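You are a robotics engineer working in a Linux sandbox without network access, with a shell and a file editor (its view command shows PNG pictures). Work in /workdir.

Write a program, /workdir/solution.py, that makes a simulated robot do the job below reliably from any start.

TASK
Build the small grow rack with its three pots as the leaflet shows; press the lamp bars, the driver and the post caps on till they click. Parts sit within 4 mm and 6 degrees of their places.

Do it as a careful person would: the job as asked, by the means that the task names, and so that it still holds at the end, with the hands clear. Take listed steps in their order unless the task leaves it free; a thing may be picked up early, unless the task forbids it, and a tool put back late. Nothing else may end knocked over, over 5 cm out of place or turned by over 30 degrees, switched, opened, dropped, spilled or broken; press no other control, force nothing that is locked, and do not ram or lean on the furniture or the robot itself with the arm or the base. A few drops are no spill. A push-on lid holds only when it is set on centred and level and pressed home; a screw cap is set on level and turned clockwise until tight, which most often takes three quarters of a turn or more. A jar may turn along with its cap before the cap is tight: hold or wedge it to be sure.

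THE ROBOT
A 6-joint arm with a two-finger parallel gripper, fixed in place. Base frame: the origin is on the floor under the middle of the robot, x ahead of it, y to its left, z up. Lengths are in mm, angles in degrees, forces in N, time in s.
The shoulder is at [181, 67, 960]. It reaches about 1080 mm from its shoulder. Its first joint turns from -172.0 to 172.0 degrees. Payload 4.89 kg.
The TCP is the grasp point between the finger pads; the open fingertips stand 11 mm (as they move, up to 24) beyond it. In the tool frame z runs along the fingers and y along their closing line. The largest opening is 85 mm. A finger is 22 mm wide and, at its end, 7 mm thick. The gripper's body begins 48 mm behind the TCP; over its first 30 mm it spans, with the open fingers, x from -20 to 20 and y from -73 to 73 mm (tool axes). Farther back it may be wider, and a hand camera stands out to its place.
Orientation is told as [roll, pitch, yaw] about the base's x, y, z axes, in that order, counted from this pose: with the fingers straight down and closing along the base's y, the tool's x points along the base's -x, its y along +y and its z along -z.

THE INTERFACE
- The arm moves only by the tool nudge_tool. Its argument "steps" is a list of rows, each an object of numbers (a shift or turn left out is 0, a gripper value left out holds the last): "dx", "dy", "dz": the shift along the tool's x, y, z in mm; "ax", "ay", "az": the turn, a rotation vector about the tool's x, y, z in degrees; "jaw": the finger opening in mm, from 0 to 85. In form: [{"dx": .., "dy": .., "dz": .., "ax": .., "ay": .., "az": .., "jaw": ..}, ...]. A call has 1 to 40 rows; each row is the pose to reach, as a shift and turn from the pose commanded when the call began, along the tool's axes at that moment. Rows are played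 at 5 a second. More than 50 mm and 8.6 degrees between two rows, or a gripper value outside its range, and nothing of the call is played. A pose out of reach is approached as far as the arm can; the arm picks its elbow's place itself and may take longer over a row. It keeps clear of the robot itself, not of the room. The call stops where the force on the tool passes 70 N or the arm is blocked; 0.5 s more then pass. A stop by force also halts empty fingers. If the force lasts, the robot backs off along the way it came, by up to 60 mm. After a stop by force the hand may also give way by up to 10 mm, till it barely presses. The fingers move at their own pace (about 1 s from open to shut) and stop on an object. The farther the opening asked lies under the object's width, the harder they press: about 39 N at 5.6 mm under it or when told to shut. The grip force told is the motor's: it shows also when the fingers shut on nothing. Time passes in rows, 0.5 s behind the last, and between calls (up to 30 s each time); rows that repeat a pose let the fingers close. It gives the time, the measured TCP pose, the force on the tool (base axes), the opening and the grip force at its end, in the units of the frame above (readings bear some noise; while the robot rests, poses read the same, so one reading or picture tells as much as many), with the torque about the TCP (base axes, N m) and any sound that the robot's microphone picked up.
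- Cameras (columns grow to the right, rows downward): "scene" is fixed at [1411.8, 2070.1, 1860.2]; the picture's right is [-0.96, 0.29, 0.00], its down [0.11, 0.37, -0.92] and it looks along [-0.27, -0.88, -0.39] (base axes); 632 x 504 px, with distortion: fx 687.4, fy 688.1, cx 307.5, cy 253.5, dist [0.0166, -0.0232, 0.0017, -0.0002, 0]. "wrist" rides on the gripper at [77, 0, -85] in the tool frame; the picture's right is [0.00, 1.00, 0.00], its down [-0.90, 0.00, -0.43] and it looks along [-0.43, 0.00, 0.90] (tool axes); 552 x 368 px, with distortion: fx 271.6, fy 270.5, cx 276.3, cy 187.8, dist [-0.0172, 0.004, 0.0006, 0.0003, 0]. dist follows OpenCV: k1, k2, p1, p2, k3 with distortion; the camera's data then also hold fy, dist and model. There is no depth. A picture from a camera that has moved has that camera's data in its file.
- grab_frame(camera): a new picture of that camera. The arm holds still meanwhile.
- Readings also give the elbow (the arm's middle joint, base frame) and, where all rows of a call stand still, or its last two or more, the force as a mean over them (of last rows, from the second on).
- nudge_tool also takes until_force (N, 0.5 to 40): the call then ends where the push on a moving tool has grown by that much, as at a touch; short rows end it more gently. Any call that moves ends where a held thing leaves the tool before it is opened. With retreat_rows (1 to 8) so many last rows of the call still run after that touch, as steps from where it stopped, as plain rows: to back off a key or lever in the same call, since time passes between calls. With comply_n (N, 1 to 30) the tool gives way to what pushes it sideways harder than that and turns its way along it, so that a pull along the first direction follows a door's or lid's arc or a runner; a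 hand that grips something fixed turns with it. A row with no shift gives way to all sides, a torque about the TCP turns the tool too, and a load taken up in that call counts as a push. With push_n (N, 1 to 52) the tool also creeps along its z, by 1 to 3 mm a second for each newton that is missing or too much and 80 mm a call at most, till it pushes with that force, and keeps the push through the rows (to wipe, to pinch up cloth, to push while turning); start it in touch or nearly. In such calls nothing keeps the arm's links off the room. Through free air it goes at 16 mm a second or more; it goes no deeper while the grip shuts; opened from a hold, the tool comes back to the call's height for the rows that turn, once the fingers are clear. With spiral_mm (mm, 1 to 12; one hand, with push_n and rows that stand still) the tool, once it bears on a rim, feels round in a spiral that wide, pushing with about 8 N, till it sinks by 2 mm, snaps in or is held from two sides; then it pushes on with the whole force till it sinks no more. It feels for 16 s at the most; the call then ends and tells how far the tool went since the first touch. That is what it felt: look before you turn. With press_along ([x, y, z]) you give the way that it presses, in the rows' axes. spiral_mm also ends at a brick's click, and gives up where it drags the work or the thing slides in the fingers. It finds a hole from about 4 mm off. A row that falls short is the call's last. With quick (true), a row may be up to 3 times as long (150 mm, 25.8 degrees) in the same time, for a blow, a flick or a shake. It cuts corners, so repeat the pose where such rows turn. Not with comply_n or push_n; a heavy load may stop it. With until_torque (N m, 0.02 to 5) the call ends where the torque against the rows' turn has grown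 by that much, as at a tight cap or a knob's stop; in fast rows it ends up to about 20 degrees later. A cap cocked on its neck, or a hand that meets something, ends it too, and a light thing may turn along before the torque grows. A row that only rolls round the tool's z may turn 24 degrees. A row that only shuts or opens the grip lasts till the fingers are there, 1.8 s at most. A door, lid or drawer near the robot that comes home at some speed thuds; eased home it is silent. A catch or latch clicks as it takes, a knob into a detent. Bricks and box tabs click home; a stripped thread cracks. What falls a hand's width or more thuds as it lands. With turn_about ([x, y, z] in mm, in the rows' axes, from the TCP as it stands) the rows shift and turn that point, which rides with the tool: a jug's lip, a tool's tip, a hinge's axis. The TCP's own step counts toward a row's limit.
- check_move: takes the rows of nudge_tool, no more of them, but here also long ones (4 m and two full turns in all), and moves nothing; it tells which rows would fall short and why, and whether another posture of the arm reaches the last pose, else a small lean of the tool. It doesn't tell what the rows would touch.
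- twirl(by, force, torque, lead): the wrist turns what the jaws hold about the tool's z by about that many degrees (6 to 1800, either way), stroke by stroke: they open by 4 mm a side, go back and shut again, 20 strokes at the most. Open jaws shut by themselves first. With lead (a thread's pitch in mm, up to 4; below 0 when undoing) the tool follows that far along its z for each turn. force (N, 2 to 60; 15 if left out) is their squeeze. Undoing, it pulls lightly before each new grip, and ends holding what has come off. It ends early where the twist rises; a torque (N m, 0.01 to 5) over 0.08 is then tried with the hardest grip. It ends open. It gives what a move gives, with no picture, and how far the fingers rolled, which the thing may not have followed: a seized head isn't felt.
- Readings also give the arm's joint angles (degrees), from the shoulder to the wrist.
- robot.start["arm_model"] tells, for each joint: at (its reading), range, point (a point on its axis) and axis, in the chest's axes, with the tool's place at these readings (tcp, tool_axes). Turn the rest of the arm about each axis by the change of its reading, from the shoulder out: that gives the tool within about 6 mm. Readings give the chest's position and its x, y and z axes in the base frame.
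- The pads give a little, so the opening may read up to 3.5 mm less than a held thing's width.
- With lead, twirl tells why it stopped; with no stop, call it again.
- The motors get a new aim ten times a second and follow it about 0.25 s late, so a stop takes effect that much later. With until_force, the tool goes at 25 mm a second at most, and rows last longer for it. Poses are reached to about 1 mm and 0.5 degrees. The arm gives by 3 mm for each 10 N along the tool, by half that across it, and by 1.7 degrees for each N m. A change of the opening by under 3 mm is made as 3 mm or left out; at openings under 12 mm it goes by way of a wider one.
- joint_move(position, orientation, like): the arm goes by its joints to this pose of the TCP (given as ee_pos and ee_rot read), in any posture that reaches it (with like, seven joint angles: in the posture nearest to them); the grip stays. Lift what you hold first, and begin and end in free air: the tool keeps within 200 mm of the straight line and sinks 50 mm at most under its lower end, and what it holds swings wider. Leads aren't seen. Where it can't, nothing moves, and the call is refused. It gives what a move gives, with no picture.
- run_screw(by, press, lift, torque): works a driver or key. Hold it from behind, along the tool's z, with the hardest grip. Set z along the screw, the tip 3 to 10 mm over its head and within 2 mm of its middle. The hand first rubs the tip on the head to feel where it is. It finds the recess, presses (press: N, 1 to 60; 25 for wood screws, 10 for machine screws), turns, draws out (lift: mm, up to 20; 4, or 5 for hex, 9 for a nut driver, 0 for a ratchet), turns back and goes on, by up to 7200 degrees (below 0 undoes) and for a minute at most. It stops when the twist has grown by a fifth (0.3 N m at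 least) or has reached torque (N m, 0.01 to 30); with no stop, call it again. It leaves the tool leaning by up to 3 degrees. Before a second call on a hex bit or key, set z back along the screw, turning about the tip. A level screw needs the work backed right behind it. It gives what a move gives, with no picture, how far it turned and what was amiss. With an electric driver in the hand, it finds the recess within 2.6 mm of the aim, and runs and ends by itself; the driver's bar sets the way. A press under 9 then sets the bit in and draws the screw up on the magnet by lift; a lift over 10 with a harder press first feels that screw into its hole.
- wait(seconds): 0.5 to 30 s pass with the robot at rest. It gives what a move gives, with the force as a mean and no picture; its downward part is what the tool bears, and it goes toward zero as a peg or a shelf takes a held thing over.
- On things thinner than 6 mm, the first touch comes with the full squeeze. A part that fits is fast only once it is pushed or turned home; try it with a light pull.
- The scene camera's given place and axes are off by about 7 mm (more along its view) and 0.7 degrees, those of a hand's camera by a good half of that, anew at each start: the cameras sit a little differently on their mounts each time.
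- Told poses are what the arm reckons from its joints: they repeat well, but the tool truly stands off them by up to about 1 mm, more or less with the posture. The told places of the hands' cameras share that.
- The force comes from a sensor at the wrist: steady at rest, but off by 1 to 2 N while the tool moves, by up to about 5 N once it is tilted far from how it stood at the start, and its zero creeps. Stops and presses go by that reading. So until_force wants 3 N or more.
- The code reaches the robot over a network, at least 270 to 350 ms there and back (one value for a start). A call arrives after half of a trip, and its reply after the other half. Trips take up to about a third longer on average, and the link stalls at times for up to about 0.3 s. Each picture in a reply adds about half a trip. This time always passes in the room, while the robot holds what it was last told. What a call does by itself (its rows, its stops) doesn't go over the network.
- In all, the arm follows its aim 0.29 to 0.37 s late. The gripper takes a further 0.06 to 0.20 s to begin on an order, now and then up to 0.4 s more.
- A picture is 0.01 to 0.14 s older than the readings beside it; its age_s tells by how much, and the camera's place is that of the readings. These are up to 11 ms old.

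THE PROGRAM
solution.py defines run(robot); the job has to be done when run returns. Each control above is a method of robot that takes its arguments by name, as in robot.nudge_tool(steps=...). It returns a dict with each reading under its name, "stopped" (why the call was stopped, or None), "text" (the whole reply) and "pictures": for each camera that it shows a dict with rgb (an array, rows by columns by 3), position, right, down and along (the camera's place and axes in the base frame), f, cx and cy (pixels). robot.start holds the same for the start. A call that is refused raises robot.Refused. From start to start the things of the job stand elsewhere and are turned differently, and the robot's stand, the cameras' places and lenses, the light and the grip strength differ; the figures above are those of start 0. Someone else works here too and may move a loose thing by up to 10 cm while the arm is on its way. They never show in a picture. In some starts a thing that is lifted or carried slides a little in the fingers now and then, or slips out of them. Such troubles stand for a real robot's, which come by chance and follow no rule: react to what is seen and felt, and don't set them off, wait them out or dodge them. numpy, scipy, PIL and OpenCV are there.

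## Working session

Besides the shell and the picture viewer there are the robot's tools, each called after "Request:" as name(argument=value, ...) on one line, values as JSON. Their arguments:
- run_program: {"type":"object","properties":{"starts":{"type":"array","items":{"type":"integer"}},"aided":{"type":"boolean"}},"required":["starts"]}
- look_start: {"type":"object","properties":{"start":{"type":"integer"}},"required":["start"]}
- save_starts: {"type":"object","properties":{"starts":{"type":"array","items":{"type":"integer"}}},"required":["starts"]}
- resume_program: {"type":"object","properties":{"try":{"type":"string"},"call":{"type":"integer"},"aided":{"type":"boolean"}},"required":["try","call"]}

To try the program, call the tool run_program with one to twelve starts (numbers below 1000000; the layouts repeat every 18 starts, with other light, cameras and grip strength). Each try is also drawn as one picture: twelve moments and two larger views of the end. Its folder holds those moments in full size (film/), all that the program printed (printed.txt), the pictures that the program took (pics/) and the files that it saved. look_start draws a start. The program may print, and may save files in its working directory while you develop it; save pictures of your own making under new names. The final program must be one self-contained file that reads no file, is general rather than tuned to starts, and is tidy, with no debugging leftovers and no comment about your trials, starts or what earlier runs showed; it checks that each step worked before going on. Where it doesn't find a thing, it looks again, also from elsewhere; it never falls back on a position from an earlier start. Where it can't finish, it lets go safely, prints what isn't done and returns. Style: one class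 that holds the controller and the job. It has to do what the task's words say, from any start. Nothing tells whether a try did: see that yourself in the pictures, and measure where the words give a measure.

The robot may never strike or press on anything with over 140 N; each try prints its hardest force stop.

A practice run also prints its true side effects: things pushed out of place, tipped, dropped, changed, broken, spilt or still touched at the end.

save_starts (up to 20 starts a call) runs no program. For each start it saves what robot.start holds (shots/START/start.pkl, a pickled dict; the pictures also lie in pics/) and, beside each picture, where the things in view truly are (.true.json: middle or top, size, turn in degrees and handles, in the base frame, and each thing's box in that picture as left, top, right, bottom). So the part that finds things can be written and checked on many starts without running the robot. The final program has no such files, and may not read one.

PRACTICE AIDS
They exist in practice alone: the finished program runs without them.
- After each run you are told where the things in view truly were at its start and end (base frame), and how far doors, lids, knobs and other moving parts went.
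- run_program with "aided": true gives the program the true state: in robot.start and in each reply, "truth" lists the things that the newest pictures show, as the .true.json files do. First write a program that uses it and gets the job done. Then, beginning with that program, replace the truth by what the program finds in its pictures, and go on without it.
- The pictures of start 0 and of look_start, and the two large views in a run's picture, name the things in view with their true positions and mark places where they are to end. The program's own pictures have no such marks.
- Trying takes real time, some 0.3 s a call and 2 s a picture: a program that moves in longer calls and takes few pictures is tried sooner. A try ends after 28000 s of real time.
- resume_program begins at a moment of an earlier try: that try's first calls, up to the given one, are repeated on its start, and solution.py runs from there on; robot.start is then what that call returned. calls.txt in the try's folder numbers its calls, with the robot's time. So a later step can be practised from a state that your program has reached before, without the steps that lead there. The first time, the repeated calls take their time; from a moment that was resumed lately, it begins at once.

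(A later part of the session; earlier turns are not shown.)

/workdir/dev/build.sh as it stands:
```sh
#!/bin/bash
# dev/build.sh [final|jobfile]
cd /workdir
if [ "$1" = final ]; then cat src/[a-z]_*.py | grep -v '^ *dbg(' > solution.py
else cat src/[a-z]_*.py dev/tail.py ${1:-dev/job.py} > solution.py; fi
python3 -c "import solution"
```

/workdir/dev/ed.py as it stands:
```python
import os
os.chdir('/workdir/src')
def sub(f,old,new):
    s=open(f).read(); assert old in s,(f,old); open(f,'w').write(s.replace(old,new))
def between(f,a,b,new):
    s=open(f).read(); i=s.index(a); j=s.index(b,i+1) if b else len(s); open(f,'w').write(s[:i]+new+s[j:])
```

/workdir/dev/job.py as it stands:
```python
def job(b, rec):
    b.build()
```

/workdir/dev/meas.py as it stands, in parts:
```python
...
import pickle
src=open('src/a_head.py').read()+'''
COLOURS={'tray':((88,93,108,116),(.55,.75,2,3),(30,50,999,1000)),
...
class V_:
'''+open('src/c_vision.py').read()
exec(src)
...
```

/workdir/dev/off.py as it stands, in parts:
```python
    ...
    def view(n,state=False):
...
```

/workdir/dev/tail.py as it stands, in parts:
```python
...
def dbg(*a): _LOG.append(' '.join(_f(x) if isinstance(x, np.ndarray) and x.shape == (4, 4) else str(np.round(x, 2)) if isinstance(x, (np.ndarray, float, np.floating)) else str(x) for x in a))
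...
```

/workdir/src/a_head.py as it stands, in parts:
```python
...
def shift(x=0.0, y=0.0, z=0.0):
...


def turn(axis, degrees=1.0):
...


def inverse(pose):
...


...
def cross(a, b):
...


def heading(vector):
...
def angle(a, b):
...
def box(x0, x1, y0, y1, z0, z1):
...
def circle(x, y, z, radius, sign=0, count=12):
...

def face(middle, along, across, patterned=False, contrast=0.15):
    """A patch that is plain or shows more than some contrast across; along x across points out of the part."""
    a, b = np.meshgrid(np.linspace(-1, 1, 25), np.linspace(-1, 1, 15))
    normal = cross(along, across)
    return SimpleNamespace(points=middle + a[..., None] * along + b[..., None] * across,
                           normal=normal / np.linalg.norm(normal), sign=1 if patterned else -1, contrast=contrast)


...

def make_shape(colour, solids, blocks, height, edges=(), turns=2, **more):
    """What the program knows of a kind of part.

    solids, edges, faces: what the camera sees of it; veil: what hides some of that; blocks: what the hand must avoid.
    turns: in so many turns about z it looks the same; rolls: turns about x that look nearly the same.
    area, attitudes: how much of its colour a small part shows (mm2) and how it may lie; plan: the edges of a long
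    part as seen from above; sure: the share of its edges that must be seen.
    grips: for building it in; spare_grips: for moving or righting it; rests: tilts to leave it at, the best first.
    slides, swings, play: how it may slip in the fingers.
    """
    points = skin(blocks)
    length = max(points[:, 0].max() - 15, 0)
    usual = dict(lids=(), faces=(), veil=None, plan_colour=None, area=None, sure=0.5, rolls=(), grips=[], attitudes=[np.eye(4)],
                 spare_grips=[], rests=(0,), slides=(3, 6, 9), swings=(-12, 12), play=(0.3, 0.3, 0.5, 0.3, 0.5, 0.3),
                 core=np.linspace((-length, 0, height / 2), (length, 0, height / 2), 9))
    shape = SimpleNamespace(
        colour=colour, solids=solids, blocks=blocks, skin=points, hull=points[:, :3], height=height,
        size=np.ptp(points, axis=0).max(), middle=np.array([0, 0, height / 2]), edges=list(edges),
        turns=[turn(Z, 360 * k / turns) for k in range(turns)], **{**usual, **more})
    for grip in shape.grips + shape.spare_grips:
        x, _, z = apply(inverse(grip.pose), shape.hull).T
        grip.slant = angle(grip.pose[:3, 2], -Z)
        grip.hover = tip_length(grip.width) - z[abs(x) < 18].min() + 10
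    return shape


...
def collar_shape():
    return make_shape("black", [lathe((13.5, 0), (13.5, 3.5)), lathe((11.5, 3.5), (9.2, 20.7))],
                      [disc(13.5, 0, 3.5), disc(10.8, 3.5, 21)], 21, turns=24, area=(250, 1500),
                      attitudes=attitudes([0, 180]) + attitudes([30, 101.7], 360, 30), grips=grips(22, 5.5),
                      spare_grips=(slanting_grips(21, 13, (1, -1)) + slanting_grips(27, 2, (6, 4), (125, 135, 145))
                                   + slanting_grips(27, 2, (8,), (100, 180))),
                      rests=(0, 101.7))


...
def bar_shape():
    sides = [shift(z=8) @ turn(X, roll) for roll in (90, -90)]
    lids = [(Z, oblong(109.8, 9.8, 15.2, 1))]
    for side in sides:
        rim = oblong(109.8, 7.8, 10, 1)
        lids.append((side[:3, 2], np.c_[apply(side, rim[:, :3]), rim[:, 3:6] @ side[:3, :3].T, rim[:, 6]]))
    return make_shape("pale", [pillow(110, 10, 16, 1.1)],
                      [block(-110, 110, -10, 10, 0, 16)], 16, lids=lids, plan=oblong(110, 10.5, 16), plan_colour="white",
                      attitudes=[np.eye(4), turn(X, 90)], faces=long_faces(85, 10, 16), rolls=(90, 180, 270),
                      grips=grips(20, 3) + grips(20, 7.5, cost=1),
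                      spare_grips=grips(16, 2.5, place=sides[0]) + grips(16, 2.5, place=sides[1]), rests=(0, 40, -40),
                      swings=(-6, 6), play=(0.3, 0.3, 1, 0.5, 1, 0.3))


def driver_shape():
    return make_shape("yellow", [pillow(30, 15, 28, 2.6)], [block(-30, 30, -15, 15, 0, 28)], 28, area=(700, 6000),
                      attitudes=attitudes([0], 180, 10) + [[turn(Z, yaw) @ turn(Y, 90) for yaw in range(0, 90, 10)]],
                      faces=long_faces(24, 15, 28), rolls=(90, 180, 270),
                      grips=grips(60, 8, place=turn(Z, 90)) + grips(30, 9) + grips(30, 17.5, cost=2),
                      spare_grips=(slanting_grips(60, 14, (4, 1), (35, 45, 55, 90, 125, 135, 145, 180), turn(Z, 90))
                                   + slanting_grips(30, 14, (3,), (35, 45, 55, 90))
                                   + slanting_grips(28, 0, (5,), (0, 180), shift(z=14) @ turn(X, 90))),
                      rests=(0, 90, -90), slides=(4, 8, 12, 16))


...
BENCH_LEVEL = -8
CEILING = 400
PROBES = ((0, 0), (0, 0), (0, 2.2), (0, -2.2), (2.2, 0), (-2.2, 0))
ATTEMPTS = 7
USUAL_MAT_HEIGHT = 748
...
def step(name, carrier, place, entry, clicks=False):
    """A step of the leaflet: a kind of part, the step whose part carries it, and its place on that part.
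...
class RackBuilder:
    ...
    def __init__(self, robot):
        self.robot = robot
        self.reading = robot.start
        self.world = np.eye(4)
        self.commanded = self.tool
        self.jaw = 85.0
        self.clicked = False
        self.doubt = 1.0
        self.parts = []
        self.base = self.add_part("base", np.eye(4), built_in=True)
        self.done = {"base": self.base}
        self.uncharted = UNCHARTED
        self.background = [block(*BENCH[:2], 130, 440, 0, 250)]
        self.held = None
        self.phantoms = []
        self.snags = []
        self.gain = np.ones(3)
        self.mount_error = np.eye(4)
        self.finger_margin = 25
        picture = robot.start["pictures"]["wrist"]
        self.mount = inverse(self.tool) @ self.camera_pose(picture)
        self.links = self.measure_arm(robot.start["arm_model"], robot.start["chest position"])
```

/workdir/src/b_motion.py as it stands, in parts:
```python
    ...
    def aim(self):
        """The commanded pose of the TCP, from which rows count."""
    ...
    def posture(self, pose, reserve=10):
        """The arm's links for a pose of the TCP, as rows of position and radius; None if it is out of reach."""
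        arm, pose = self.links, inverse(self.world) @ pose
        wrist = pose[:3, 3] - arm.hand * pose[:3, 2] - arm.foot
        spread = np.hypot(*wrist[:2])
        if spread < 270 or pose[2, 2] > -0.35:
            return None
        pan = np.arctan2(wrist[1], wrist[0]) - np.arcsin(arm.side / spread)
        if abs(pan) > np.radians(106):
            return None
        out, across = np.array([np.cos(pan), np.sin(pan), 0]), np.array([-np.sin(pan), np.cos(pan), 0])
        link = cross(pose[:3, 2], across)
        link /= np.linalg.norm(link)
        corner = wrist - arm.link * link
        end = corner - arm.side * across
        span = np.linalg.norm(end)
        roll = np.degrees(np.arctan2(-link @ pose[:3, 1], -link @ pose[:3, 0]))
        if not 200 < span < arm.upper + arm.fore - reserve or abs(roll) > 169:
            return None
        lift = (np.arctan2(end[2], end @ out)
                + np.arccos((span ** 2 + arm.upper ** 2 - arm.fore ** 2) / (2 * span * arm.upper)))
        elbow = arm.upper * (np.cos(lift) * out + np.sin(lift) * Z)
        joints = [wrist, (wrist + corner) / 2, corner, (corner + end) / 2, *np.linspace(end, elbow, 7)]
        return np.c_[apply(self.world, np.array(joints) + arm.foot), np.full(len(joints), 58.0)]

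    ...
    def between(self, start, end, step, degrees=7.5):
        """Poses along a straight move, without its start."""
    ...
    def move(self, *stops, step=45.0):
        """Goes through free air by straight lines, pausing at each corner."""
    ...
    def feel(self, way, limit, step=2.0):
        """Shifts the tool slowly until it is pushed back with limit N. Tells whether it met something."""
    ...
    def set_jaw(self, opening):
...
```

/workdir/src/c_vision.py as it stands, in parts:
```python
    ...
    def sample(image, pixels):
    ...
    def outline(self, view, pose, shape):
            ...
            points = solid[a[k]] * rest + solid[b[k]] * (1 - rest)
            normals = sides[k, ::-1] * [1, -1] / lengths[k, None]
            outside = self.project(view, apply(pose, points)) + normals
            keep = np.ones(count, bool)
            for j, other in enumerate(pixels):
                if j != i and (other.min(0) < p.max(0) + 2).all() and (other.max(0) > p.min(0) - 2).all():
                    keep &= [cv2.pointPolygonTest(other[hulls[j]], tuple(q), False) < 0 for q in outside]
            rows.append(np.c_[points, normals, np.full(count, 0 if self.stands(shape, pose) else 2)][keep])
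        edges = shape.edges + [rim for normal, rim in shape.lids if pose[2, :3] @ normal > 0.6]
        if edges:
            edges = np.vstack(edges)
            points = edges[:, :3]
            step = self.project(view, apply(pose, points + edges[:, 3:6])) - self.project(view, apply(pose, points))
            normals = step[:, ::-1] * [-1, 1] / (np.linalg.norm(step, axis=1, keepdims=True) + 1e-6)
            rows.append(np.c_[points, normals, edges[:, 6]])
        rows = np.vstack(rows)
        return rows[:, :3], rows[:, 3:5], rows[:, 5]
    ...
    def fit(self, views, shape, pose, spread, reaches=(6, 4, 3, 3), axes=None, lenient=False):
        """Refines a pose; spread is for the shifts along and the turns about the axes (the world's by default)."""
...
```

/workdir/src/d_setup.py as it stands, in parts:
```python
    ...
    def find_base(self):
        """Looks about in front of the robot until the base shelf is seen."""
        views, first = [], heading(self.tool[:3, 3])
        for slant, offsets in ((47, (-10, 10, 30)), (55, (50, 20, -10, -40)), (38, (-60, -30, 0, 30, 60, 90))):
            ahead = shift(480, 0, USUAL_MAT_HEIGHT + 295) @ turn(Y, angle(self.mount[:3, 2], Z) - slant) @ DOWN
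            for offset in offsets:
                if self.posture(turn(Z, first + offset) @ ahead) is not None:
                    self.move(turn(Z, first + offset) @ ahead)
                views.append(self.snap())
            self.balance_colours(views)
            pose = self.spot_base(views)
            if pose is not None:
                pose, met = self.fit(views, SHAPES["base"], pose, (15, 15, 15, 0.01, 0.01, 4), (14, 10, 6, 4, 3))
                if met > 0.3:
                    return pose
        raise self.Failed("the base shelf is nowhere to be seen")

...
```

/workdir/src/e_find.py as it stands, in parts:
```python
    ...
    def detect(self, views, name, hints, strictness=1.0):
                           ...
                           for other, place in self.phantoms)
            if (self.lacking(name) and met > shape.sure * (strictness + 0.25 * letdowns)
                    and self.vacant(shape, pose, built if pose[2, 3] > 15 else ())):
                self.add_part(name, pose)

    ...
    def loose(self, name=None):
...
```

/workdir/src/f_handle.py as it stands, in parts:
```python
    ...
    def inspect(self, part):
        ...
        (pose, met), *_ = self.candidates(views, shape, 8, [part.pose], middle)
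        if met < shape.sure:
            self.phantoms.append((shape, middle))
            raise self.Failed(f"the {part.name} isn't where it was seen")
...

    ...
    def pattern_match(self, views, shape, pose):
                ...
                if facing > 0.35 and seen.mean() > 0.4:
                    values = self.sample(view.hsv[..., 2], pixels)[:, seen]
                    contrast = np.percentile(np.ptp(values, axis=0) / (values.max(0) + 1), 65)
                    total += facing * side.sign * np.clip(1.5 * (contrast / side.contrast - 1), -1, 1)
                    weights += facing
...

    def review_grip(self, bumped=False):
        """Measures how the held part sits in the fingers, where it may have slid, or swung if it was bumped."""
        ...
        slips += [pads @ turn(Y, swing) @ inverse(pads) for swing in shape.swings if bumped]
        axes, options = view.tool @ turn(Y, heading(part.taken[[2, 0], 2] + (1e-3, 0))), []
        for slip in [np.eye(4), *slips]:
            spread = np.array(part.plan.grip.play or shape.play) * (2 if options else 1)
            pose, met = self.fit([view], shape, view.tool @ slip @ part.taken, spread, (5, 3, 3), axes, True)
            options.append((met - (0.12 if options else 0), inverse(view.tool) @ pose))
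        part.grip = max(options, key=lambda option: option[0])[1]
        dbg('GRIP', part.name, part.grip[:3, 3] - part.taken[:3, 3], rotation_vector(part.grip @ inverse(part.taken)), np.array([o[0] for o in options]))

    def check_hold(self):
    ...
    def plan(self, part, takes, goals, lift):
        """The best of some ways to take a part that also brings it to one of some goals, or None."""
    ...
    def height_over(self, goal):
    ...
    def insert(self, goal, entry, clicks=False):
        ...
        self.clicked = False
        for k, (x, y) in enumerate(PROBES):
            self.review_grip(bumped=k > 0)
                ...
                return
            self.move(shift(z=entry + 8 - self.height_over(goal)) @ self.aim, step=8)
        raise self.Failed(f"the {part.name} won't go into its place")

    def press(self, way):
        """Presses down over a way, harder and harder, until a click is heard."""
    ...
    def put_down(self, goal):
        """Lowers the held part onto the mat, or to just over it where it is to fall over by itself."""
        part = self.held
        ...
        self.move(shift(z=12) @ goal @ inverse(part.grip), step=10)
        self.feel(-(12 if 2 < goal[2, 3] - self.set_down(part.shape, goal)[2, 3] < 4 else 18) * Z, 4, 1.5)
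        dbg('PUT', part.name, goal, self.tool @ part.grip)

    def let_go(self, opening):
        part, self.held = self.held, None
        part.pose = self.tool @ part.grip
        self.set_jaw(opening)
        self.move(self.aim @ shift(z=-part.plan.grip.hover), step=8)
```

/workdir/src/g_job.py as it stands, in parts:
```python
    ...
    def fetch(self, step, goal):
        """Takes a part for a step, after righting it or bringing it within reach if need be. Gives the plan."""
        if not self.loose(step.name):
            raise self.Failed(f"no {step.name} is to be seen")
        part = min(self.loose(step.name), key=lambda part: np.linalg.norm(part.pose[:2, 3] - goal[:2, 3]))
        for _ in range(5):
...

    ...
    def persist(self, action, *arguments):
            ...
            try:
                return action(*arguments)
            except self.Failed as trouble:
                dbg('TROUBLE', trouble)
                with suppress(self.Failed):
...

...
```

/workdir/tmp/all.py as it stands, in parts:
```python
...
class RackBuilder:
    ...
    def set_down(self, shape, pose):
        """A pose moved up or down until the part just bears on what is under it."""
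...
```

```bash
cd /workdir; cp -r src tmp/src_before_030; cat > tmp/e1.py <<'EOF'
exec(open('/workdir/dev/ed.py').read())
sub('b_motion.py', "if abs(pan) > np.radians(106):", "if not PAN_RANGE[0] < np.degrees(pan) < PAN_RANGE[1]:")
sub('a_head.py', "CEILING = 400\n", "CEILING = 400\nPAN_RANGE = (-106, 30)\n")
sub('d_setup.py', """                if self.posture(turn(Z, first + offset) @ ahead) is not None:
                    self.move(turn(Z, first + offset) @ ahead)
""", """                if self.posture(turn(Z, first + offset) @ ahead) is not None:
                    with suppress(self.Failed):
                        self.move(turn(Z, first + offset) @ ahead)
""")
between('a_head.py', "def face(", "def make_shape", '''def face(middle, along, across, marked=False, contrast=0.15, dots=False):
    """A patch that is or isn't marked with ribs (or with coloured dots); along x across points out of the part."""
    a, b = np.meshgrid(np.linspace(-1, 1, 101), np.linspace(-1, 1, 15))
    normal = cross(along, across)
    return SimpleNamespace(points=middle + a[..., None] * along + b[..., None] * across, dots=dots,
                           normal=normal / np.linalg.norm(normal), sign=1 if marked else -1, contrast=contrast)


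def long_faces(half_x, half_y, height):
    """The ribbed top and the plain long sides of a box."""
    x, y, z, middle = half_x * X, (half_y - 3.5) * Y, (height / 2 - 3.5) * Z, height / 2 * Z
    return [face(2 * middle, x, y, True), face(middle - half_y * Y, x, z), face(middle + half_y * Y, x, -z)]


''')
sub('a_head.py', """                      attitudes=[np.eye(4), turn(X, 90)], faces=long_faces(85, 10, 16), rolls=(90, 180, 270),
""", """                      attitudes=[np.eye(4), turn(X, 90)], faces=long_faces(85, 10, 16) + lamps, rolls=(90, 180, 270),
""")
sub('a_head.py', """    return make_shape("pale",""", """    lamps = [face(0 * Z, 85 * X, -6.5 * Y, True, 0.2, True), face(16 * Z, 85 * X, 6.5 * Y, False, 0.2, True)]
    return make_shape("pale",""")
sub('a_head.py', "faces=long_faces(24, 15, 28), rolls", "faces=long_faces(24, 15, 28) + [face(0 * Z, 24 * X, -11.5 * Y)], rolls")
sub('f_handle.py', """                    values = self.sample(view.hsv[..., 2], pixels)[:, seen]
                    contrast = np.percentile(np.ptp(values, axis=0) / (values.max(0) + 1), 65)
""", """                    rgb = self.sample(view.rgb, pixels)[:, seen]
                    values = rgb.max(2) + 1
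                    if side.dots:
                        contrast = np.ptp(np.percentile(((rgb[..., 0] - rgb[..., 2]) / values).max(0), (20, 90)))
                    else:
                        contrast = np.percentile(np.ptp(values, axis=0) / values.max(0), 65)
""")
sub('c_vision.py', "pose[2, :3] @ normal > 0.6]", "pose[2, :3] @ normal > 0.8]")
between('f_handle.py', "    def let_go(", None, '''    def let_go(self, opening):
        """Opens the fingers and draws them back; from a part that is to fall over they go nearly level."""
        part, self.held = self.held, None
        part.pose = self.tool @ part.grip
        self.set_jaw(opening)
        back = -part.plan.grip.hover * self.aim[:3, 2]
        if 25 < angle(part.pose[:3, 2], Z) < 60:
            self.move(shift(*back[:2], 3) @ self.aim, step=4)
            back = 15 * Z
        self.move(shift(*back) @ self.aim, step=8)

''')
sub('a_head.py', "21, turns=24, area=(250, 1500),", "21, turns=24, area=(250, 1500), sure=0.45,\n                      lids=[(Z, circle(0, 0, 20.7, 6.5, -1))],")
# leniency
sub('a_head.py', "        self.phantoms = []\n", "        self.strictness = 1.0\n        self.phantoms = []\n")
sub('e_find.py', "met > shape.sure * (strictness + 0.25 * letdowns)", "met > shape.sure * self.strictness * (strictness + 0.25 * letdowns)")
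sub('f_handle.py', "        if met < shape.sure:\n", "        if met < shape.sure * self.strictness:\n")
sub('g_job.py', """            try:
                return action(*arguments)
""", """            self.strictness = 1.06 - 0.06 * attempt
            try:
                return action(*arguments)
""")
sub('g_job.py', """        if not self.loose(step.name):
""", """        if not self.loose(step.name):
            self.phantoms = []
""")
# probes
sub('a_head.py', "PROBES = ((0, 0), (0, 0), (0, 2.2), (0, -2.2), (2.2, 0), (-2.2, 0))", "# Where to try a part that doesn't go in (x, y), and how much higher than expected it may then sit.\nPROBES = ((0, 0, 0), (0, 0, 1.5), (0, 2.2, 0), (0, -2.2, 0), (2.2, 0, 0), (-2.2, 0, 0), (0, 0, 2.5))")
between('f_handle.py', "        for k, (x, y) in enumerate(PROBES):", "            self.move(shift(z=entry + 8", '''        for k, (x, y, slack) in enumerate(PROBES):
            self.review_grip(bumped=k > 0)
            self.move(shift(x, y, entry + 6) @ goal @ inverse(part.grip), step=10)
            self.feel(-(entry + 12) * Z, 6, 1.5)
            dbg('DOWN', part.name, inverse(goal) @ self.tool @ part.grip)
            if clicks and self.height_over(goal) < entry - 1.5 + 2 * slack:
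                self.press(self.height_over(goal) + 2)
                dbg('PRESS', part.name, inverse(goal) @ self.tool @ part.grip, self.clicked)
            elif 3 < self.height_over(goal) < entry - 4:
                self.feel(-(self.height_over(goal) + 6) * Z, 14, 1.5)
                dbg('DOWN2', part.name, inverse(goal) @ self.tool @ part.grip)
            self.check_hold()
            if self.height_over(goal) < 3 + slack * (not clicks) or clicks and self.clicked:
                return
''')
between('f_handle.py', "        axes, options = view.tool", "        part.grip = max(options", '''        axes, options = view.tool @ turn(Y, heading(part.taken[[2, 0], 2] + (1e-3, 0))), []
        guesses = [(0, 1, part.taken), (0.04, 1, part.grip)] + [(0.12, 2, slip @ part.taken) for slip in slips]
        for doubt, looseness, guess in guesses:
            spread = np.array(part.plan.grip.play or shape.play) * looseness
            pose, met = self.fit([view], shape, view.tool @ guess, spread, (5, 3, 3), axes, True)
            options.append((met - doubt, inverse(view.tool) @ pose))
''')
EOF
python3 tmp/e1.py && dev/build.sh && echo ok
```

```text
ok
```

```bash
cd /workdir; python3 - <<'EOF'
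exec(open('/workdir/dev/ed.py').read())
sub('f_handle.py', "            back = 15 * Z\n", "            back = back[2] * Z\n")
EOF
dev/build.sh && echo ok
```

```text
ok
```

Request:
run_program(starts=[20,23,24,35,36])

```text
start 20: the program ran to its end; ended at 1414 s after 584 calls; force stops 0; side effects: none; picture: runs/030_start20/film.png
truly, at the start (base frame, mm): drip tray middle [276.0, -690.0, 756.0], turned -31.0 degrees; kale pot middle [443.0, -634.0, 780.0], turned 136.0 degrees; shiso pot middle [327.0, -499.0, 780.0], turned 55.0 degrees; radish pot middle [382.0, -544.0, 780.0], turned -132.0 degrees; chrome post middle [675.0, -131.0, 835.0], turned -135.0 degrees; tapered collar middle [274.0, -543.0, 758.0], turned 137.0 degrees; chrome post middle [721.0, -177.0, 835.0], turned -135.0 degrees; tapered collar middle [396.0, -380.0, 758.0], turned 136.0 degrees; chrome post middle [767.0, -223.0, 835.0], turned -135.0 degrees; tapered collar middle [219.0, -499.0, 758.0], turned -63.0 degrees; chrome post middle [813.0, -269.0, 835.0], turned -135.0 degrees; tapered collar middle [468.0, -522.0, 758.0], turned -135.0 degrees; lamp frame middle [890.0, -44.0, 760.0], turned 172.0 degrees; lamp bar middle [523.0, -283.0, 763.0], turned -135.0 degrees; lamp bar middle [458.0, -170.0, 750.0], turned 50.0 degrees; clip-on driver middle [516.0, -573.0, 762.0], turned -45.0 degrees
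truly, at the end (base frame, mm): drip tray middle [615.0, -376.0, 782.0], turned 45.0 degrees; kale pot middle [666.0, -324.0, 808.0], turned 135.0 degrees; shiso pot middle [614.0, -376.0, 808.0], turned 135.0 degrees; radish pot middle [563.0, -428.0, 808.0], turned -45.0 degrees; chrome post middle [667.0, -236.0, 841.0], turned -135.0 degrees; chrome post middle [476.0, -427.0, 841.0], turned -135.0 degrees; tapered collar middle [476.0, -426.0, 901.0], turned 139.0 degrees; chrome post middle [754.0, -323.0, 841.0], turned -135.0 degrees; tapered collar middle [667.0, -236.0, 901.0], turned -33.0 degrees; chrome post middle [563.0, -514.0, 841.0], turned -135.0 degrees; lamp frame middle [615.0, -374.0, 906.0], turned -135.0 degrees; lamp bar middle [640.0, -400.0, 920.0], turned -135.0 degrees; lamp bar middle [590.0, -349.0, 920.0], turned -135.0 degrees; clip-on driver middle [615.0, -374.0, 926.0], turned -135.0 degrees; post cap middle [476.0, -427.0, 926.0], turned -96.0 degrees; post cap middle [754.0, -323.0, 926.0], turned 71.0 degrees
Trying again: the collar isn't where it was seen.
The rack is built.

start 23: the program ran to its end; ended at 3256 s after 1328 calls; force stops 0; side effects: none; picture: runs/030_start23/film.png
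truly, at the start (base frame, mm): drip tray middle [340.0, -549.0, 756.0], turned -21.0 degrees; kale pot middle [532.0, -487.0, 780.0], turned 178.0 degrees; shiso pot middle [389.0, -339.0, 780.0], turned -135.0 degrees; radish pot middle [453.0, -403.0, 780.0], turned -132.0 degrees; chrome post middle [746.0, 11.0, 835.0], turned -135.0 degrees; tapered collar middle [412.0, -253.0, 758.0], turned -135.0 degrees; chrome post middle [792.0, -35.0, 835.0], turned -135.0 degrees; tapered collar middle [454.0, -296.0, 758.0], turned -135.0 degrees; chrome post middle [838.0, -81.0, 835.0], turned -135.0 degrees; tapered collar middle [496.0, -338.0, 758.0], turned -135.0 degrees; chrome post middle [884.0, -127.0, 835.0], turned -135.0 degrees; tapered collar middle [524.0, -375.0, 758.0], turned -70.0 degrees; lamp frame middle [908.0, 98.0, 760.0], turned 47.0 degrees; lamp bar middle [594.0, -141.0, 763.0], turned -135.0 degrees; lamp bar middle [444.0, -114.0, 750.0], turned 46.0 degrees; clip-on driver middle [587.0, -431.0, 762.0], turned -45.0 degrees
truly, at the end (base frame, mm): drip tray middle [687.0, -234.0, 782.0], turned 45.0 degrees; kale pot middle [738.0, -181.0, 808.0], turned 135.0 degrees; shiso pot middle [687.0, -233.0, 808.0], turned 135.0 degrees; radish pot middle [635.0, -286.0, 808.0], turned 135.0 degrees; chrome post middle [738.0, -94.0, 841.0], turned -135.0 degrees; tapered collar middle [738.0, -94.0, 901.0], turned -135.0 degrees; chrome post middle [546.0, -285.0, 841.0], turned -135.0 degrees; chrome post middle [825.0, -182.0, 841.0], turned -135.0 degrees; tapered collar middle [547.0, -285.0, 901.0], turned -121.0 degrees; chrome post middle [634.0, -372.0, 841.0], turned -135.0 degrees; lamp frame middle [686.0, -233.0, 906.0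], turned -135.0 degrees; lamp bar middle [712.0, -259.0, 920.0], turned 45.0 degrees; lamp bar middle [429.0, -352.0, 758.0], turned 166.0 degrees; clip-on driver middle [587.0, -431.0, 762.0], turned -45.0 degrees; post cap middle [488.0, -255.0, 756.0], turned -135.0 degrees; post cap middle [723.0, -13.0, 756.0], turned -49.0 degrees
Trying again: the bar can't be taken.
Trying again: the bar can't be taken.
Trying again: the bar can't be taken.
Trying again: the bar can't be taken.
Trying again: the bar can't be taken.
Trying again: the bar can't be taken.
Stopped: the bar can't be taken. Not done: bar 2, driver, cap 1, cap 2, cap 3, cap 4.

start 24: the program ran to its end; ended at 3098 s after 1327 calls; force stops 0; side effects: none; picture: runs/030_start24/film.png
truly, at the start (base frame, mm): drip tray middle [263.0, -628.0, 758.0], turned -47.0 degrees; kale pot middle [376.0, -600.0, 780.0], turned -151.0 degrees; shiso pot middle [248.0, -397.0, 780.0], turned -65.0 degrees; radish pot middle [327.0, -472.0, 780.0], turned -41.0 degrees; chrome post middle [640.0, -96.0, 835.0], turned -135.0 degrees; tapered collar middle [311.0, -325.0, 758.0], turned -27.0 degrees; chrome post middle [686.0, -142.0, 835.0], turned -135.0 degrees; tapered collar middle [187.0, -433.0, 758.0], turned -152.0 degrees; chrome post middle [732.0, -188.0, 835.0], turned -135.0 degrees; tapered collar middle [357.0, -531.0, 758.0], turned 29.0 degrees; chrome post middle [778.0, -234.0, 835.0], turned -135.0 degrees; lamp frame middle [816.0, 22.0, 760.0], turned -74.0 degrees; lamp bar middle [488.0, -248.0, 763.0], turned -135.0 degrees; lamp bar middle [454.0, -116.0, 750.0], turned -136.0 degrees; clip-on driver middle [481.0, -538.0, 762.0], turned -45.0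 degrees; post cap middle [366.0, -355.0, 756.0], turned -25.0 degrees
truly, at the end (base frame, mm): drip tray middle [581.0, -340.0, 782.0], turned 45.0 degrees; kale pot middle [633.0, -288.0, 808.0], turned -135.0 degrees; shiso pot middle [580.0, -340.0, 808.0], turned 45.0 degrees; radish pot middle [529.0, -391.0, 808.0], turned 45.0 degrees; chrome post middle [632.0, -200.0, 841.0], turned -135.0 degrees; tapered collar middle [441.0, -391.0, 901.0], turned -30.0 degrees; chrome post middle [441.0, -391.0, 841.0], turned -135.0 degrees; tapered collar middle [631.0, -200.0, 901.0], turned -155.0 degrees; chrome post middle [719.0, -288.0, 841.0], turned -135.0 degrees; chrome post middle [528.0, -479.0, 841.0], turned -135.0 degrees; lamp frame middle [579.0, -339.0, 906.0], turned -135.0 degrees; lamp bar middle [605.0, -365.0, 920.0], turned -135.0 degrees; lamp bar middle [704.0, -76.0, 758.0], turned -44.0 degrees; clip-on driver middle [481.0, -537.0, 762.0], turned -45.0 degrees; post cap middle [366.0, -355.0, 756.0], turned -25.0 degrees; post cap middle [601.0, -142.0, 756.0], turned -135.0 degrees
Trying again: the bar can't be taken.
Trying again: the bar can't be taken.
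Trying again: the bar can't be taken.
Trying again: the bar can't be taken.
Trying again: the bar can't be taken.
Trying again: the bar can't be taken.
Stopped: the bar can't be taken. Not done: bar 2, driver, cap 1, cap 2, cap 3, cap 4.

start 35: the program ran to its end; ended at 1165 s after 498 calls; force stops 0; side effects: none; picture: runs/030_start35/film.png
truly, at the start (base frame, mm): drip tray middle [344.0, -646.0, 758.0], turned 141.0 degrees; kale pot middle [470.0, -599.0, 780.0], turned 22.0 degrees; shiso pot middle [334.0, -407.0, 780.0], turned -140.0 degrees; radish pot middle [417.0, -509.0, 780.0], turned -132.0 degrees; chrome post middle [711.0, -95.0, 835.0], turned -135.0 degrees; tapered collar middle [376.0, -359.0, 758.0], turned -135.0 degrees; chrome post middle [757.0, -141.0, 835.0], turned -135.0 degrees; tapered collar middle [419.0, -402.0, 758.0], turned -135.0 degrees; chrome post middle [803.0, -187.0, 835.0], turned -135.0 degrees; chrome post middle [849.0, -233.0, 835.0], turned -135.0 degrees; tapered collar middle [503.0, -486.0, 758.0], turned -135.0 degrees; lamp frame middle [859.0, -60.0, 760.0], turned -45.0 degrees; lamp bar middle [559.0, -247.0, 763.0], turned -135.0 degrees; lamp bar middle [448.0, -202.0, 748.0], turned -136.0 degrees; clip-on driver middle [568.0, -561.0, 762.0], turned 20.0 degrees; post cap middle [453.0, -361.0, 756.0], turned -135.0 degrees
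truly, at the end (base frame, mm): drip tray middle [652.0, -340.0, 782.0], turned -135.0 degrees; kale pot middle [704.0, -288.0, 808.0], turned 45.0 degrees; shiso pot middle [652.0, -340.0, 808.0], turned 135.0 degrees; radish pot middle [601.0, -392.0, 808.0], turned 135.0 degrees; chrome post middle [703.0, -200.0, 841.0], turned -135.0 degrees; chrome post middle [511.0, -391.0, 841.0], turned -135.0 degrees; tapered collar middle [511.0, -391.0, 901.0], turned -136.0 degrees; chrome post middle [790.0, -288.0, 841.0], turned -136.0 degrees; tapered collar middle [703.0, -200.0, 902.0], turned 81.0 degrees; chrome post middle [599.0, -479.0, 841.0], turned -135.0 degrees; lamp frame middle [650.0, -339.0, 906.0], turned -135.0 degrees; lamp bar middle [676.0, -365.0, 920.0], turned 45.0 degrees; lamp bar middle [625.0, -314.0, 920.0], turned 45.0 degrees; clip-on driver middle [650.0, -339.0, 926.0], turned 45.0 degrees; post cap middle [599.0, -479.0, 926.0], turned -93.0 degrees; post cap middle [790.0, -287.0, 926.0], turned 90.0 degrees
The rack is built.

start 36: the program ran to its end; ended at 1232 s after 512 calls; force stops 0; side effects: none; picture: runs/030_start36/film.png
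truly, at the start (base frame, mm): drip tray middle [437.0, -655.0, 756.0], turned -125.0 degrees; kale pot middle [622.0, -573.0, 780.0], turned -138.0 degrees; shiso pot middle [495.0, -446.0, 780.0], turned -135.0 degrees; radish pot middle [452.0, -393.0, 780.0], turned -44.0 degrees; chrome post middle [852.0, -96.0, 835.0], turned -135.0 degrees; tapered collar middle [479.0, -337.0, 758.0], turned 85.0 degrees; chrome post middle [898.0, -142.0, 835.0], turned -135.0 degrees; tapered collar middle [560.0, -402.0, 758.0], turned -135.0 degrees; chrome post middle [944.0, -188.0, 835.0], turned -135.0 degrees; tapered collar middle [616.0, -442.0, 758.0], turned 63.0 degrees; chrome post middle [990.0, -234.0, 835.0], turned -135.0 degrees; tapered collar middle [518.0, -509.0, 758.0], turned -110.0 degrees; lamp frame middle [1059.0, -31.0, 760.0], turned 71.0 degrees; lamp bar middle [700.0, -248.0, 763.0], turned -135.0 degrees; lamp bar middle [671.0, -127.0, 754.0], turned 53.0 degrees; clip-on driver middle [693.0, -538.0, 762.0], turned -45.0 degrees
truly, at the end (base frame, mm): drip tray middle [790.0, -339.0, 782.0], turned 45.0 degrees; kale pot middle [842.0, -288.0, 808.0], turned -135.0 degrees; shiso pot middle [790.0, -340.0, 808.0], turned -45.0 degrees; radish pot middle [738.0, -391.0, 808.0], turned 45.0 degrees; chrome post middle [844.0, -201.0, 841.0], turned -135.0 degrees; chrome post middle [653.0, -392.0, 841.0], turned -135.0 degrees; tapered collar middle [653.0, -392.0, 901.0], turned -135.0 degrees; chrome post middle [931.0, -288.0, 841.0], turned -135.0 degrees; chrome post middle [740.0, -479.0, 841.0], turned -165.0 degrees; tapered collar middle [844.0, -201.0, 901.0], turned -111.0 degrees; lamp frame middle [792.0, -340.0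, 906.0], turned 45.0 degrees; lamp bar middle [817.0, -365.0, 920.0], turned 45.0 degrees; lamp bar middle [766.0, -314.0, 920.0], turned 45.0 degrees; clip-on driver middle [792.0, -340.0, 926.0], turned -135.0 degrees; post cap middle [740.0, -479.0, 926.0], turned -106.0 degrees; post cap middle [931.0, -288.0, 926.0], turned 18.0 degrees
The rack is built.
```

```bash
cd /workdir; awk '/===== bar/{n++} n>=2' runs/030_start23/log.txt | grep -E "=====|INSPECT|ORIENT|PLAN|PUT|GRIP|TROUBLE" | cut -c1-330 | head -24; echo; awk '/===== bar/{n++} n>=2' runs/030_start24/log.txt | grep -E "=====|INSPECT|PLAN|PUT|TROUBLE" | cut -c1-260 | head -12; echo;  awk '/===== bar/{n++} n>=1' runs/030_start20/log.txt | grep -E "=====|INSPECT|PLAN|PUT|TROUBLE" | cut -c1-260 | head -16
```

```text
===== bar [-0.0 -36.1 163.8|0.0 -0.0 0.2]
ORIENT [86.8 -247.9 2.1|89.8 0.5 1.6] 0.68 0.0 0.68 [87.5 -257.2 11.3|-172.3 2.7 1.1] 0.33 -0.82 0.09 [87.2 -263.9 2.2|-90.3 0.5 1.6] 0.67 0.0 0.67 [87.3 -257.7 -7.0|-7.8 -2.0 0.5] 0.4 -0.59 0.12
ORIENT [86.7 -247.8 1.4|89.5 0.1 1.4] 0.74 0.79 0.85 [86.8 -254.7 9.8|176.8 0.1 1.2] 0.38 -0.83 0.25 [87.1 -263.8 1.5|-90.5 0.1 1.4] 0.74 -0.3 0.69 [86.8 -255.5 -6.6|-0.0 0.0 1.1] 0.51 -0.12 0.47
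INSPECT bar [86.7 -247.8 1.4|89.5 0.1 1.4]
PLAN 5.45 [-0.0 26.6 8.0|-90.0 0.0 -180.0] [86.7 -247.8 1.4|89.5 0.1 1.4] [255.5 -102.6 9.4|40.0 0.0 120.0] 32 22
GRIP bar [-0.    0.18 -1.85] [0.13 0.23 0.03] [0.88 0.84 0.82 0.75 0.72]
GRIP bar [ 0.02 -0.11 -0.44] [-0.04  0.71 -0.15] [0.94 0.88 0.81 0.83 0.74]
PUT bar [255.5 -102.6 9.4|40.0 0.0 120.0] [255.6 -102.8 9.6|40.2 0.2 120.0]
ORIENT [258.5 -100.1 9.2|88.1 -0.0 120.7] 0.9 0.8 1.02 [266.0 -96.0 15.0|175.0 0.2 120.7] 0.58 -0.77 0.4 [272.2 -92.0 9.8|-91.9 -0.0 120.7] 0.9 0.51 0.98 [263.3 -97.5 2.1|13.7 -0.0 120.7] 0.58 0.55 0.66
ORIENT [258.5 -100.1 9.3|88.1 -0.0 120.7] 0.9 0.89 1.03 [267.0 -95.1 18.1|-170.0 -0.0 120.7] 0.57 -0.73 0.46 [272.3 -92.0 9.8|-91.9 -0.0 120.7] 0.89 0.13 0.91 [264.5 -96.6 2.6|9.4 -0.0 120.7] 0.65 0.55 0.73
INSPECT bar [258.5 -100.1 9.3|88.1 -0.0 120.7]
PLAN 5.26 [-0.0 26.6 8.0|-90.0 0.0 -180.0] [258.5 -100.1 9.3|88.1 -0.0 120.7] [255.5 -102.6 9.4|40.0 0.0 120.0] 32 22
GRIP bar [ 0.    0.18 -2.37] [ 0.1   1.48 -0.06] [0.94 0.9  0.82 0.82 0.81]
GRIP bar [ 0.02 -0.14 -0.34] [-0.06  0.72 -0.17] [0.91 0.89 0.81 0.79 0.73]
PUT bar [255.5 -102.6 9.4|40.0 0.0 120.0] [255.7 -102.6 9.7|40.1 0.1 119.9]
ORIENT [259.0 -100.5 9.2|87.9 -0.0 120.4] 0.91 0.8 1.03 [266.7 -96.2 15.9|176.5 0.1 120.4] 0.59 -0.63 0.49 [272.8 -92.4 9.8|-92.1 -0.0 120.4] 0.9 0.51 0.98 [263.8 -97.8 1.9|13.8 -0.0 120.4] 0.58 0.24 0.62
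ORIENT [259.0 -100.6 9.1|88.1 -0.0 120.4] 0.89 0.91 1.03 [267.4 -95.6 17.8|-169.4 -0.1 120.4] 0.57 -0.75 0.46 [272.8 -92.5 9.6|-91.9 -0.0 120.4] 0.89 0.31 0.94 [264.7 -97.3 2.3|10.5 -0.0 120.4] 0.65 0.3 0.7
INSPECT bar [259.0 -100.6 9.1|88.1 -0.0 120.4]
PLAN 5.26 [-0.0 26.6 8.0|-90.0 0.0 -180.0] [259.0 -100.6 9.1|88.1 -0.0 120.4] [255.5 -102.6 9.4|40.0 0.0 120.0] 32 22
GRIP bar [ 0.02  0.16 -2.5 ] [ 0.1   1.19 -0.15] [0.95 0.91 0.84 0.83 0.81]
GRIP bar [ 0.03 -0.14 -0.29] [-0.06  0.85 -0.19] [0.93 0.83 0.81 0.82 0.79]
PUT bar [255.5 -102.6 9.4|40.0 0.0 120.0] [255.9 -102.6 9.3|40.1 -0.0 120.4]
ORIENT [259.9 -100.3 9.0|87.6 -0.0 120.8] 0.9 0.8 1.02 [266.9 -96.1 14.5|168.7 0.0 120.7] 0.52 -0.78 0.28 [273.7 -92.1 9.7|-92.3 -0.0 120.8] 0.91 0.52 0.98 [264.8 -97.5 1.9|13.3 -0.0 120.7] 0.57 0.6 0.66
ORIENT [260.0 -100.3 8.9|87.7 -0.1 120.8] 0.89 0.89 1.01 [267.6 -95.9 17.6|179.1 -0.1 120.8] 0.59 -0.64 0.47 [273.8 -92.1 9.5|-92.3 -0.1 120.8] 0.89 0.13 0.9 [266.0 -96.9 2.1|9.6 -0.1 120.8] 0.65 0.55 0.73

===== bar [-0.2 -36.5 163.8|-0.0 -0.0 0.0]
INSPECT bar [-67.5 -239.4 1.1|89.3 0.1 -0.5]
PLAN 5.43 [-0.0 26.6 8.0|-90.0 0.0 -180.0] [-67.5 -239.4 1.1|89.3 0.1 -0.5] [-285.1 -100.0 9.4|40.0 0.0 90.0] 32 22
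PUT bar [-285.1 -100.0 9.4|40.0 0.0 90.0] [-285.2 -99.9 9.3|40.1 0.2 90.0]
INSPECT bar [-281.5 -99.2 9.3|89.2 -0.1 91.4]
PLAN 4.89 [-0.0 26.6 8.0|-90.0 0.0 -180.0] [-281.5 -99.2 9.3|89.2 -0.1 91.4] [-285.1 -100.0 9.4|40.0 0.0 90.0] 32 22
PUT bar [-285.1 -100.0 9.4|40.0 0.0 90.0] [-285.0 -99.6 9.5|39.9 0.1 89.9]
INSPECT bar [-281.3 -99.8 9.2|88.6 0.0 90.9]
PLAN 4.93 [-0.0 26.6 8.0|-90.0 0.0 -180.0] [-281.3 -99.8 9.2|88.6 0.0 90.9] [-285.1 -100.0 9.4|40.0 0.0 90.0] 32 22
PUT bar [-285.1 -100.0 9.4|40.0 0.0 90.0] [-284.4 -99.9 9.4|39.9 -0.1 90.2]
INSPECT bar [-280.9 -99.8 9.1|88.6 -0.1 91.3]
PLAN 4.93 [-0.0 26.6 8.0|-90.0 0.0 -180.0] [-280.9 -99.8 9.1|88.6 -0.1 91.3] [-285.1 -100.0 9.4|40.0 0.0 90.0] 32 22

===== bar [0.3 36.5 163.9|0.0 -0.0 -0.1]
INSPECT bar [-0.3 -130.1 7.6|0.0 -0.0 -0.0]
PLAN 1.54 [-0.0 0.0 26.9|180.0 0.0 180.0] [-0.3 -130.1 7.6|-0.0 0.0 180.0] [0.3 36.5 163.9|-0.0 0.0 179.9] 36 36
===== bar [0.2 -35.5 163.9|0.0 -0.0 -0.1]
INSPECT bar [-34.7 -248.4 1.6|89.8 -0.1 4.6]
PLAN 5.72 [-0.0 26.6 8.0|-90.0 0.0 -180.0] [-34.7 -248.4 1.6|89.8 -0.1 4.6] [-250.0 -195.1 9.4|40.0 0.0 180.0] 32 22
PUT bar [-250.0 -195.1 9.4|40.0 0.0 180.0] [-250.0 -195.5 9.1|39.8 0.1 -179.8]
INSPECT bar [-249.2 -190.5 9.4|-88.6 -0.0 -0.2]
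PLAN 5.37 [-0.0 26.6 8.0|-90.0 0.0 -180.0] [-249.2 -190.5 9.4|88.6 0.0 179.8] [-285.1 -100.0 9.4|40.0 0.0 90.0] 32 22
PUT bar [-285.1 -100.0 9.4|40.0 0.0 90.0] [-285.2 -99.8 9.0|39.9 -0.0 90.0]
INSPECT bar [-280.8 -99.6 9.4|89.2 -0.1 90.5]
PLAN 4.89 [-0.0 26.6 8.0|-90.0 0.0 -180.0] [-280.8 -99.6 9.4|89.2 -0.1 90.5] [-285.1 -100.0 9.4|40.0 0.0 90.0] 32 22
PUT bar [-285.1 -100.0 9.4|40.0 0.0 90.0] [-284.7 -99.3 9.8|39.8 0.1 90.2]
INSPECT bar [-288.5 -99.4 -0.0|0.0 -0.0 92.3]
PLAN 1.6 [-0.0 0.0 31.4|180.0 0.0 180.0] [-288.5 -99.4 -0.0|0.0 -0.0 92.3] [0.2 -35.5 163.9|-0.0 0.0 179.9] 36 36
===== driver [0.3 0.5 163.9|0.0 -0.0 -0.1]
```

```bash
cd /workdir; python3 - <<'EOF'
exec(open('/workdir/dev/ed.py').read())
sub('f_handle.py', '''"""Lowers the held part onto the mat, or to just over it where it is to fall over by itself."""''', '''"""Lowers the held part until it bears on the mat."""''')
sub('f_handle.py', "self.feel(-(12 if 2 < goal[2, 3] - self.set_down(part.shape, goal)[2, 3] < 4 else 18) * Z, 4, 1.5)", "self.feel(-20 * Z, 4, 1.5)")
EOF
dev/build.sh && echo ok
```

```text
ok
```

Request:
run_program(starts=[38,41,42])

```text
start 38: the program ran to its end; ended at 1385 s after 578 calls; force stops 0; side effects: none; picture: runs/031_start38/film.png
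truly, at the start (base frame, mm): drip tray middle [276.0, -690.0, 756.0], turned -31.0 degrees; kale pot middle [443.0, -634.0, 780.0], turned 136.0 degrees; shiso pot middle [327.0, -499.0, 780.0], turned 55.0 degrees; radish pot middle [382.0, -544.0, 780.0], turned -132.0 degrees; chrome post middle [675.0, -131.0, 835.0], turned -135.0 degrees; tapered collar middle [274.0, -543.0, 758.0], turned 137.0 degrees; chrome post middle [721.0, -177.0, 835.0], turned -135.0 degrees; tapered collar middle [396.0, -380.0, 758.0], turned 136.0 degrees; chrome post middle [767.0, -223.0, 835.0], turned -135.0 degrees; chrome post middle [813.0, -269.0, 835.0], turned -135.0 degrees; tapered collar middle [468.0, -522.0, 758.0], turned -135.0 degrees; lamp frame middle [890.0, -44.0, 760.0], turned 172.0 degrees; lamp bar middle [523.0, -283.0, 763.0], turned -135.0 degrees; lamp bar middle [458.0, -170.0, 750.0], turned 50.0 degrees; clip-on driver middle [516.0, -573.0, 762.0], turned -45.0 degrees; post cap middle [310.0, -368.0, 756.0], turned -99.0 degrees
truly, at the end (base frame, mm): drip tray middle [616.0, -376.0, 782.0], turned 45.0 degrees; kale pot middle [668.0, -324.0, 808.0], turned 135.0 degrees; shiso pot middle [616.0, -376.0, 808.0], turned -45.0 degrees; radish pot middle [564.0, -427.0, 808.0], turned 135.0 degrees; chrome post middle [667.0, -236.0, 841.0], turned -135.0 degrees; chrome post middle [476.0, -427.0, 841.0], turned -135.0 degrees; tapered collar middle [476.0, -427.0, 901.0], turned 135.0 degrees; chrome post middle [755.0, -323.0, 841.0], turned -135.0 degrees; tapered collar middle [667.0, -236.0, 901.0], turned -63.0 degrees; chrome post middle [563.0, -514.0, 841.0], turned -135.0 degrees; lamp frame middle [615.0, -375.0, 906.0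], turned -135.0 degrees; lamp bar middle [640.0, -400.0, 920.0], turned 45.0 degrees; lamp bar middle [589.0, -349.0, 920.0], turned 45.0 degrees; clip-on driver middle [615.0, -375.0, 926.0], turned -135.0 degrees; post cap middle [476.0, -427.0, 926.0], turned -100.0 degrees; post cap middle [667.0, -236.0, 926.0], turned -69.0 degrees
Trying again: the tray has been moved.
Trying again: stopped in row 5: the held thing left the tool.
The rack is built.

start 41: the program ran to its end; ended at 1316 s after 540 calls; force stops 0; side effects: none; picture: runs/031_start41/film.png
truly, at the start (base frame, mm): drip tray middle [340.0, -549.0, 756.0], turned -21.0 degrees; kale pot middle [532.0, -487.0, 780.0], turned 178.0 degrees; shiso pot middle [389.0, -339.0, 780.0], turned -135.0 degrees; radish pot middle [453.0, -403.0, 780.0], turned -132.0 degrees; chrome post middle [746.0, 11.0, 835.0], turned -135.0 degrees; tapered collar middle [412.0, -253.0, 758.0], turned -135.0 degrees; chrome post middle [792.0, -35.0, 835.0], turned -135.0 degrees; tapered collar middle [454.0, -296.0, 758.0], turned -135.0 degrees; chrome post middle [838.0, -81.0, 835.0], turned -135.0 degrees; tapered collar middle [496.0, -338.0, 758.0], turned -135.0 degrees; chrome post middle [884.0, -127.0, 835.0], turned -135.0 degrees; tapered collar middle [524.0, -375.0, 758.0], turned -70.0 degrees; lamp frame middle [908.0, 98.0, 760.0], turned 47.0 degrees; lamp bar middle [594.0, -141.0, 763.0], turned -135.0 degrees; lamp bar middle [444.0, -114.0, 750.0], turned 46.0 degrees; clip-on driver middle [587.0, -431.0, 762.0], turned -45.0 degrees
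truly, at the end (base frame, mm): drip tray middle [686.0, -235.0, 782.0], turned 45.0 degrees; kale pot middle [737.0, -184.0, 808.0], turned 135.0 degrees; shiso pot middle [685.0, -235.0, 808.0], turned -45.0 degrees; radish pot middle [633.0, -286.0, 808.0], turned -45.0 degrees; chrome post middle [738.0, -94.0, 841.0], turned -135.0 degrees; tapered collar middle [738.0, -94.0, 901.0], turned -134.0 degrees; chrome post middle [547.0, -285.0, 841.0], turned -135.0 degrees; chrome post middle [825.0, -182.0, 841.0], turned -135.0 degrees; tapered collar middle [547.0, -285.0, 901.0], turned -119.0 degrees; chrome post middle [634.0, -373.0, 841.0], turned -135.0 degrees; lamp frame middle [686.0, -234.0, 906.0], turned 45.0 degrees; lamp bar middle [712.0, -259.0, 920.0], turned -135.0 degrees; lamp bar middle [660.0, -208.0, 920.0], turned -135.0 degrees; clip-on driver middle [686.0, -234.0, 926.0], turned -135.0 degrees; post cap middle [547.0, -285.0, 926.0], turned -134.0 degrees; post cap middle [738.0, -94.0, 926.0], turned -17.0 degrees
Trying again: the tray has been moved.
The rack is built.

start 42: the program ran to its end; ended at 1397 s after 566 calls; force stops 0; side effects: none; picture: runs/031_start42/film.png
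truly, at the start (base frame, mm): drip tray middle [263.0, -628.0, 758.0], turned -47.0 degrees; kale pot middle [376.0, -600.0, 780.0], turned -151.0 degrees; shiso pot middle [248.0, -397.0, 780.0], turned -65.0 degrees; radish pot middle [327.0, -472.0, 780.0], turned -41.0 degrees; chrome post middle [640.0, -95.0, 835.0], turned -135.0 degrees; tapered collar middle [311.0, -325.0, 758.0], turned -27.0 degrees; chrome post middle [686.0, -141.0, 835.0], turned -135.0 degrees; tapered collar middle [187.0, -433.0, 758.0], turned -152.0 degrees; chrome post middle [732.0, -187.0, 835.0], turned -135.0 degrees; chrome post middle [778.0, -233.0, 835.0], turned -135.0 degrees; lamp frame middle [816.0, 23.0, 760.0], turned -74.0 degrees; lamp bar middle [488.0, -247.0, 763.0], turned -135.0 degrees; lamp bar middle [454.0, -116.0, 750.0], turned -136.0 degrees; clip-on driver middle [481.0, -537.0, 762.0], turned -45.0 degrees; post cap middle [601.0, -141.0, 756.0], turned -135.0 degrees; post cap middle [547.0, -134.0, 756.0], turned 74.0 degrees
truly, at the end (base frame, mm): drip tray middle [580.0, -341.0, 782.0], turned 45.0 degrees; kale pot middle [632.0, -289.0, 808.0], turned -135.0 degrees; shiso pot middle [579.0, -342.0, 808.0], turned -135.0 degrees; radish pot middle [527.0, -392.0, 808.0], turned -135.0 degrees; chrome post middle [632.0, -200.0, 841.0], turned -135.0 degrees; tapered collar middle [441.0, -391.0, 901.0], turned -31.0 degrees; chrome post middle [440.0, -391.0, 841.0], turned -135.0 degrees; tapered collar middle [631.0, -200.0, 901.0], turned -151.0 degrees; chrome post middle [719.0, -288.0, 841.0], turned -135.0 degrees; chrome post middle [528.0, -479.0, 841.0], turned -135.0 degrees; lamp frame middle [580.0, -339.0, 906.0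], turned -135.0 degrees; lamp bar middle [605.0, -365.0, 920.0], turned -135.0 degrees; lamp bar middle [554.0, -314.0, 920.0], turned 45.0 degrees; clip-on driver middle [580.0, -339.0, 926.0], turned -135.0 degrees; post cap middle [440.0, -391.0, 926.0], turned -10.0 degrees; post cap middle [632.0, -200.0, 926.0], turned 75.0 degrees
Trying again: the cap has been moved.
The rack is built.
```

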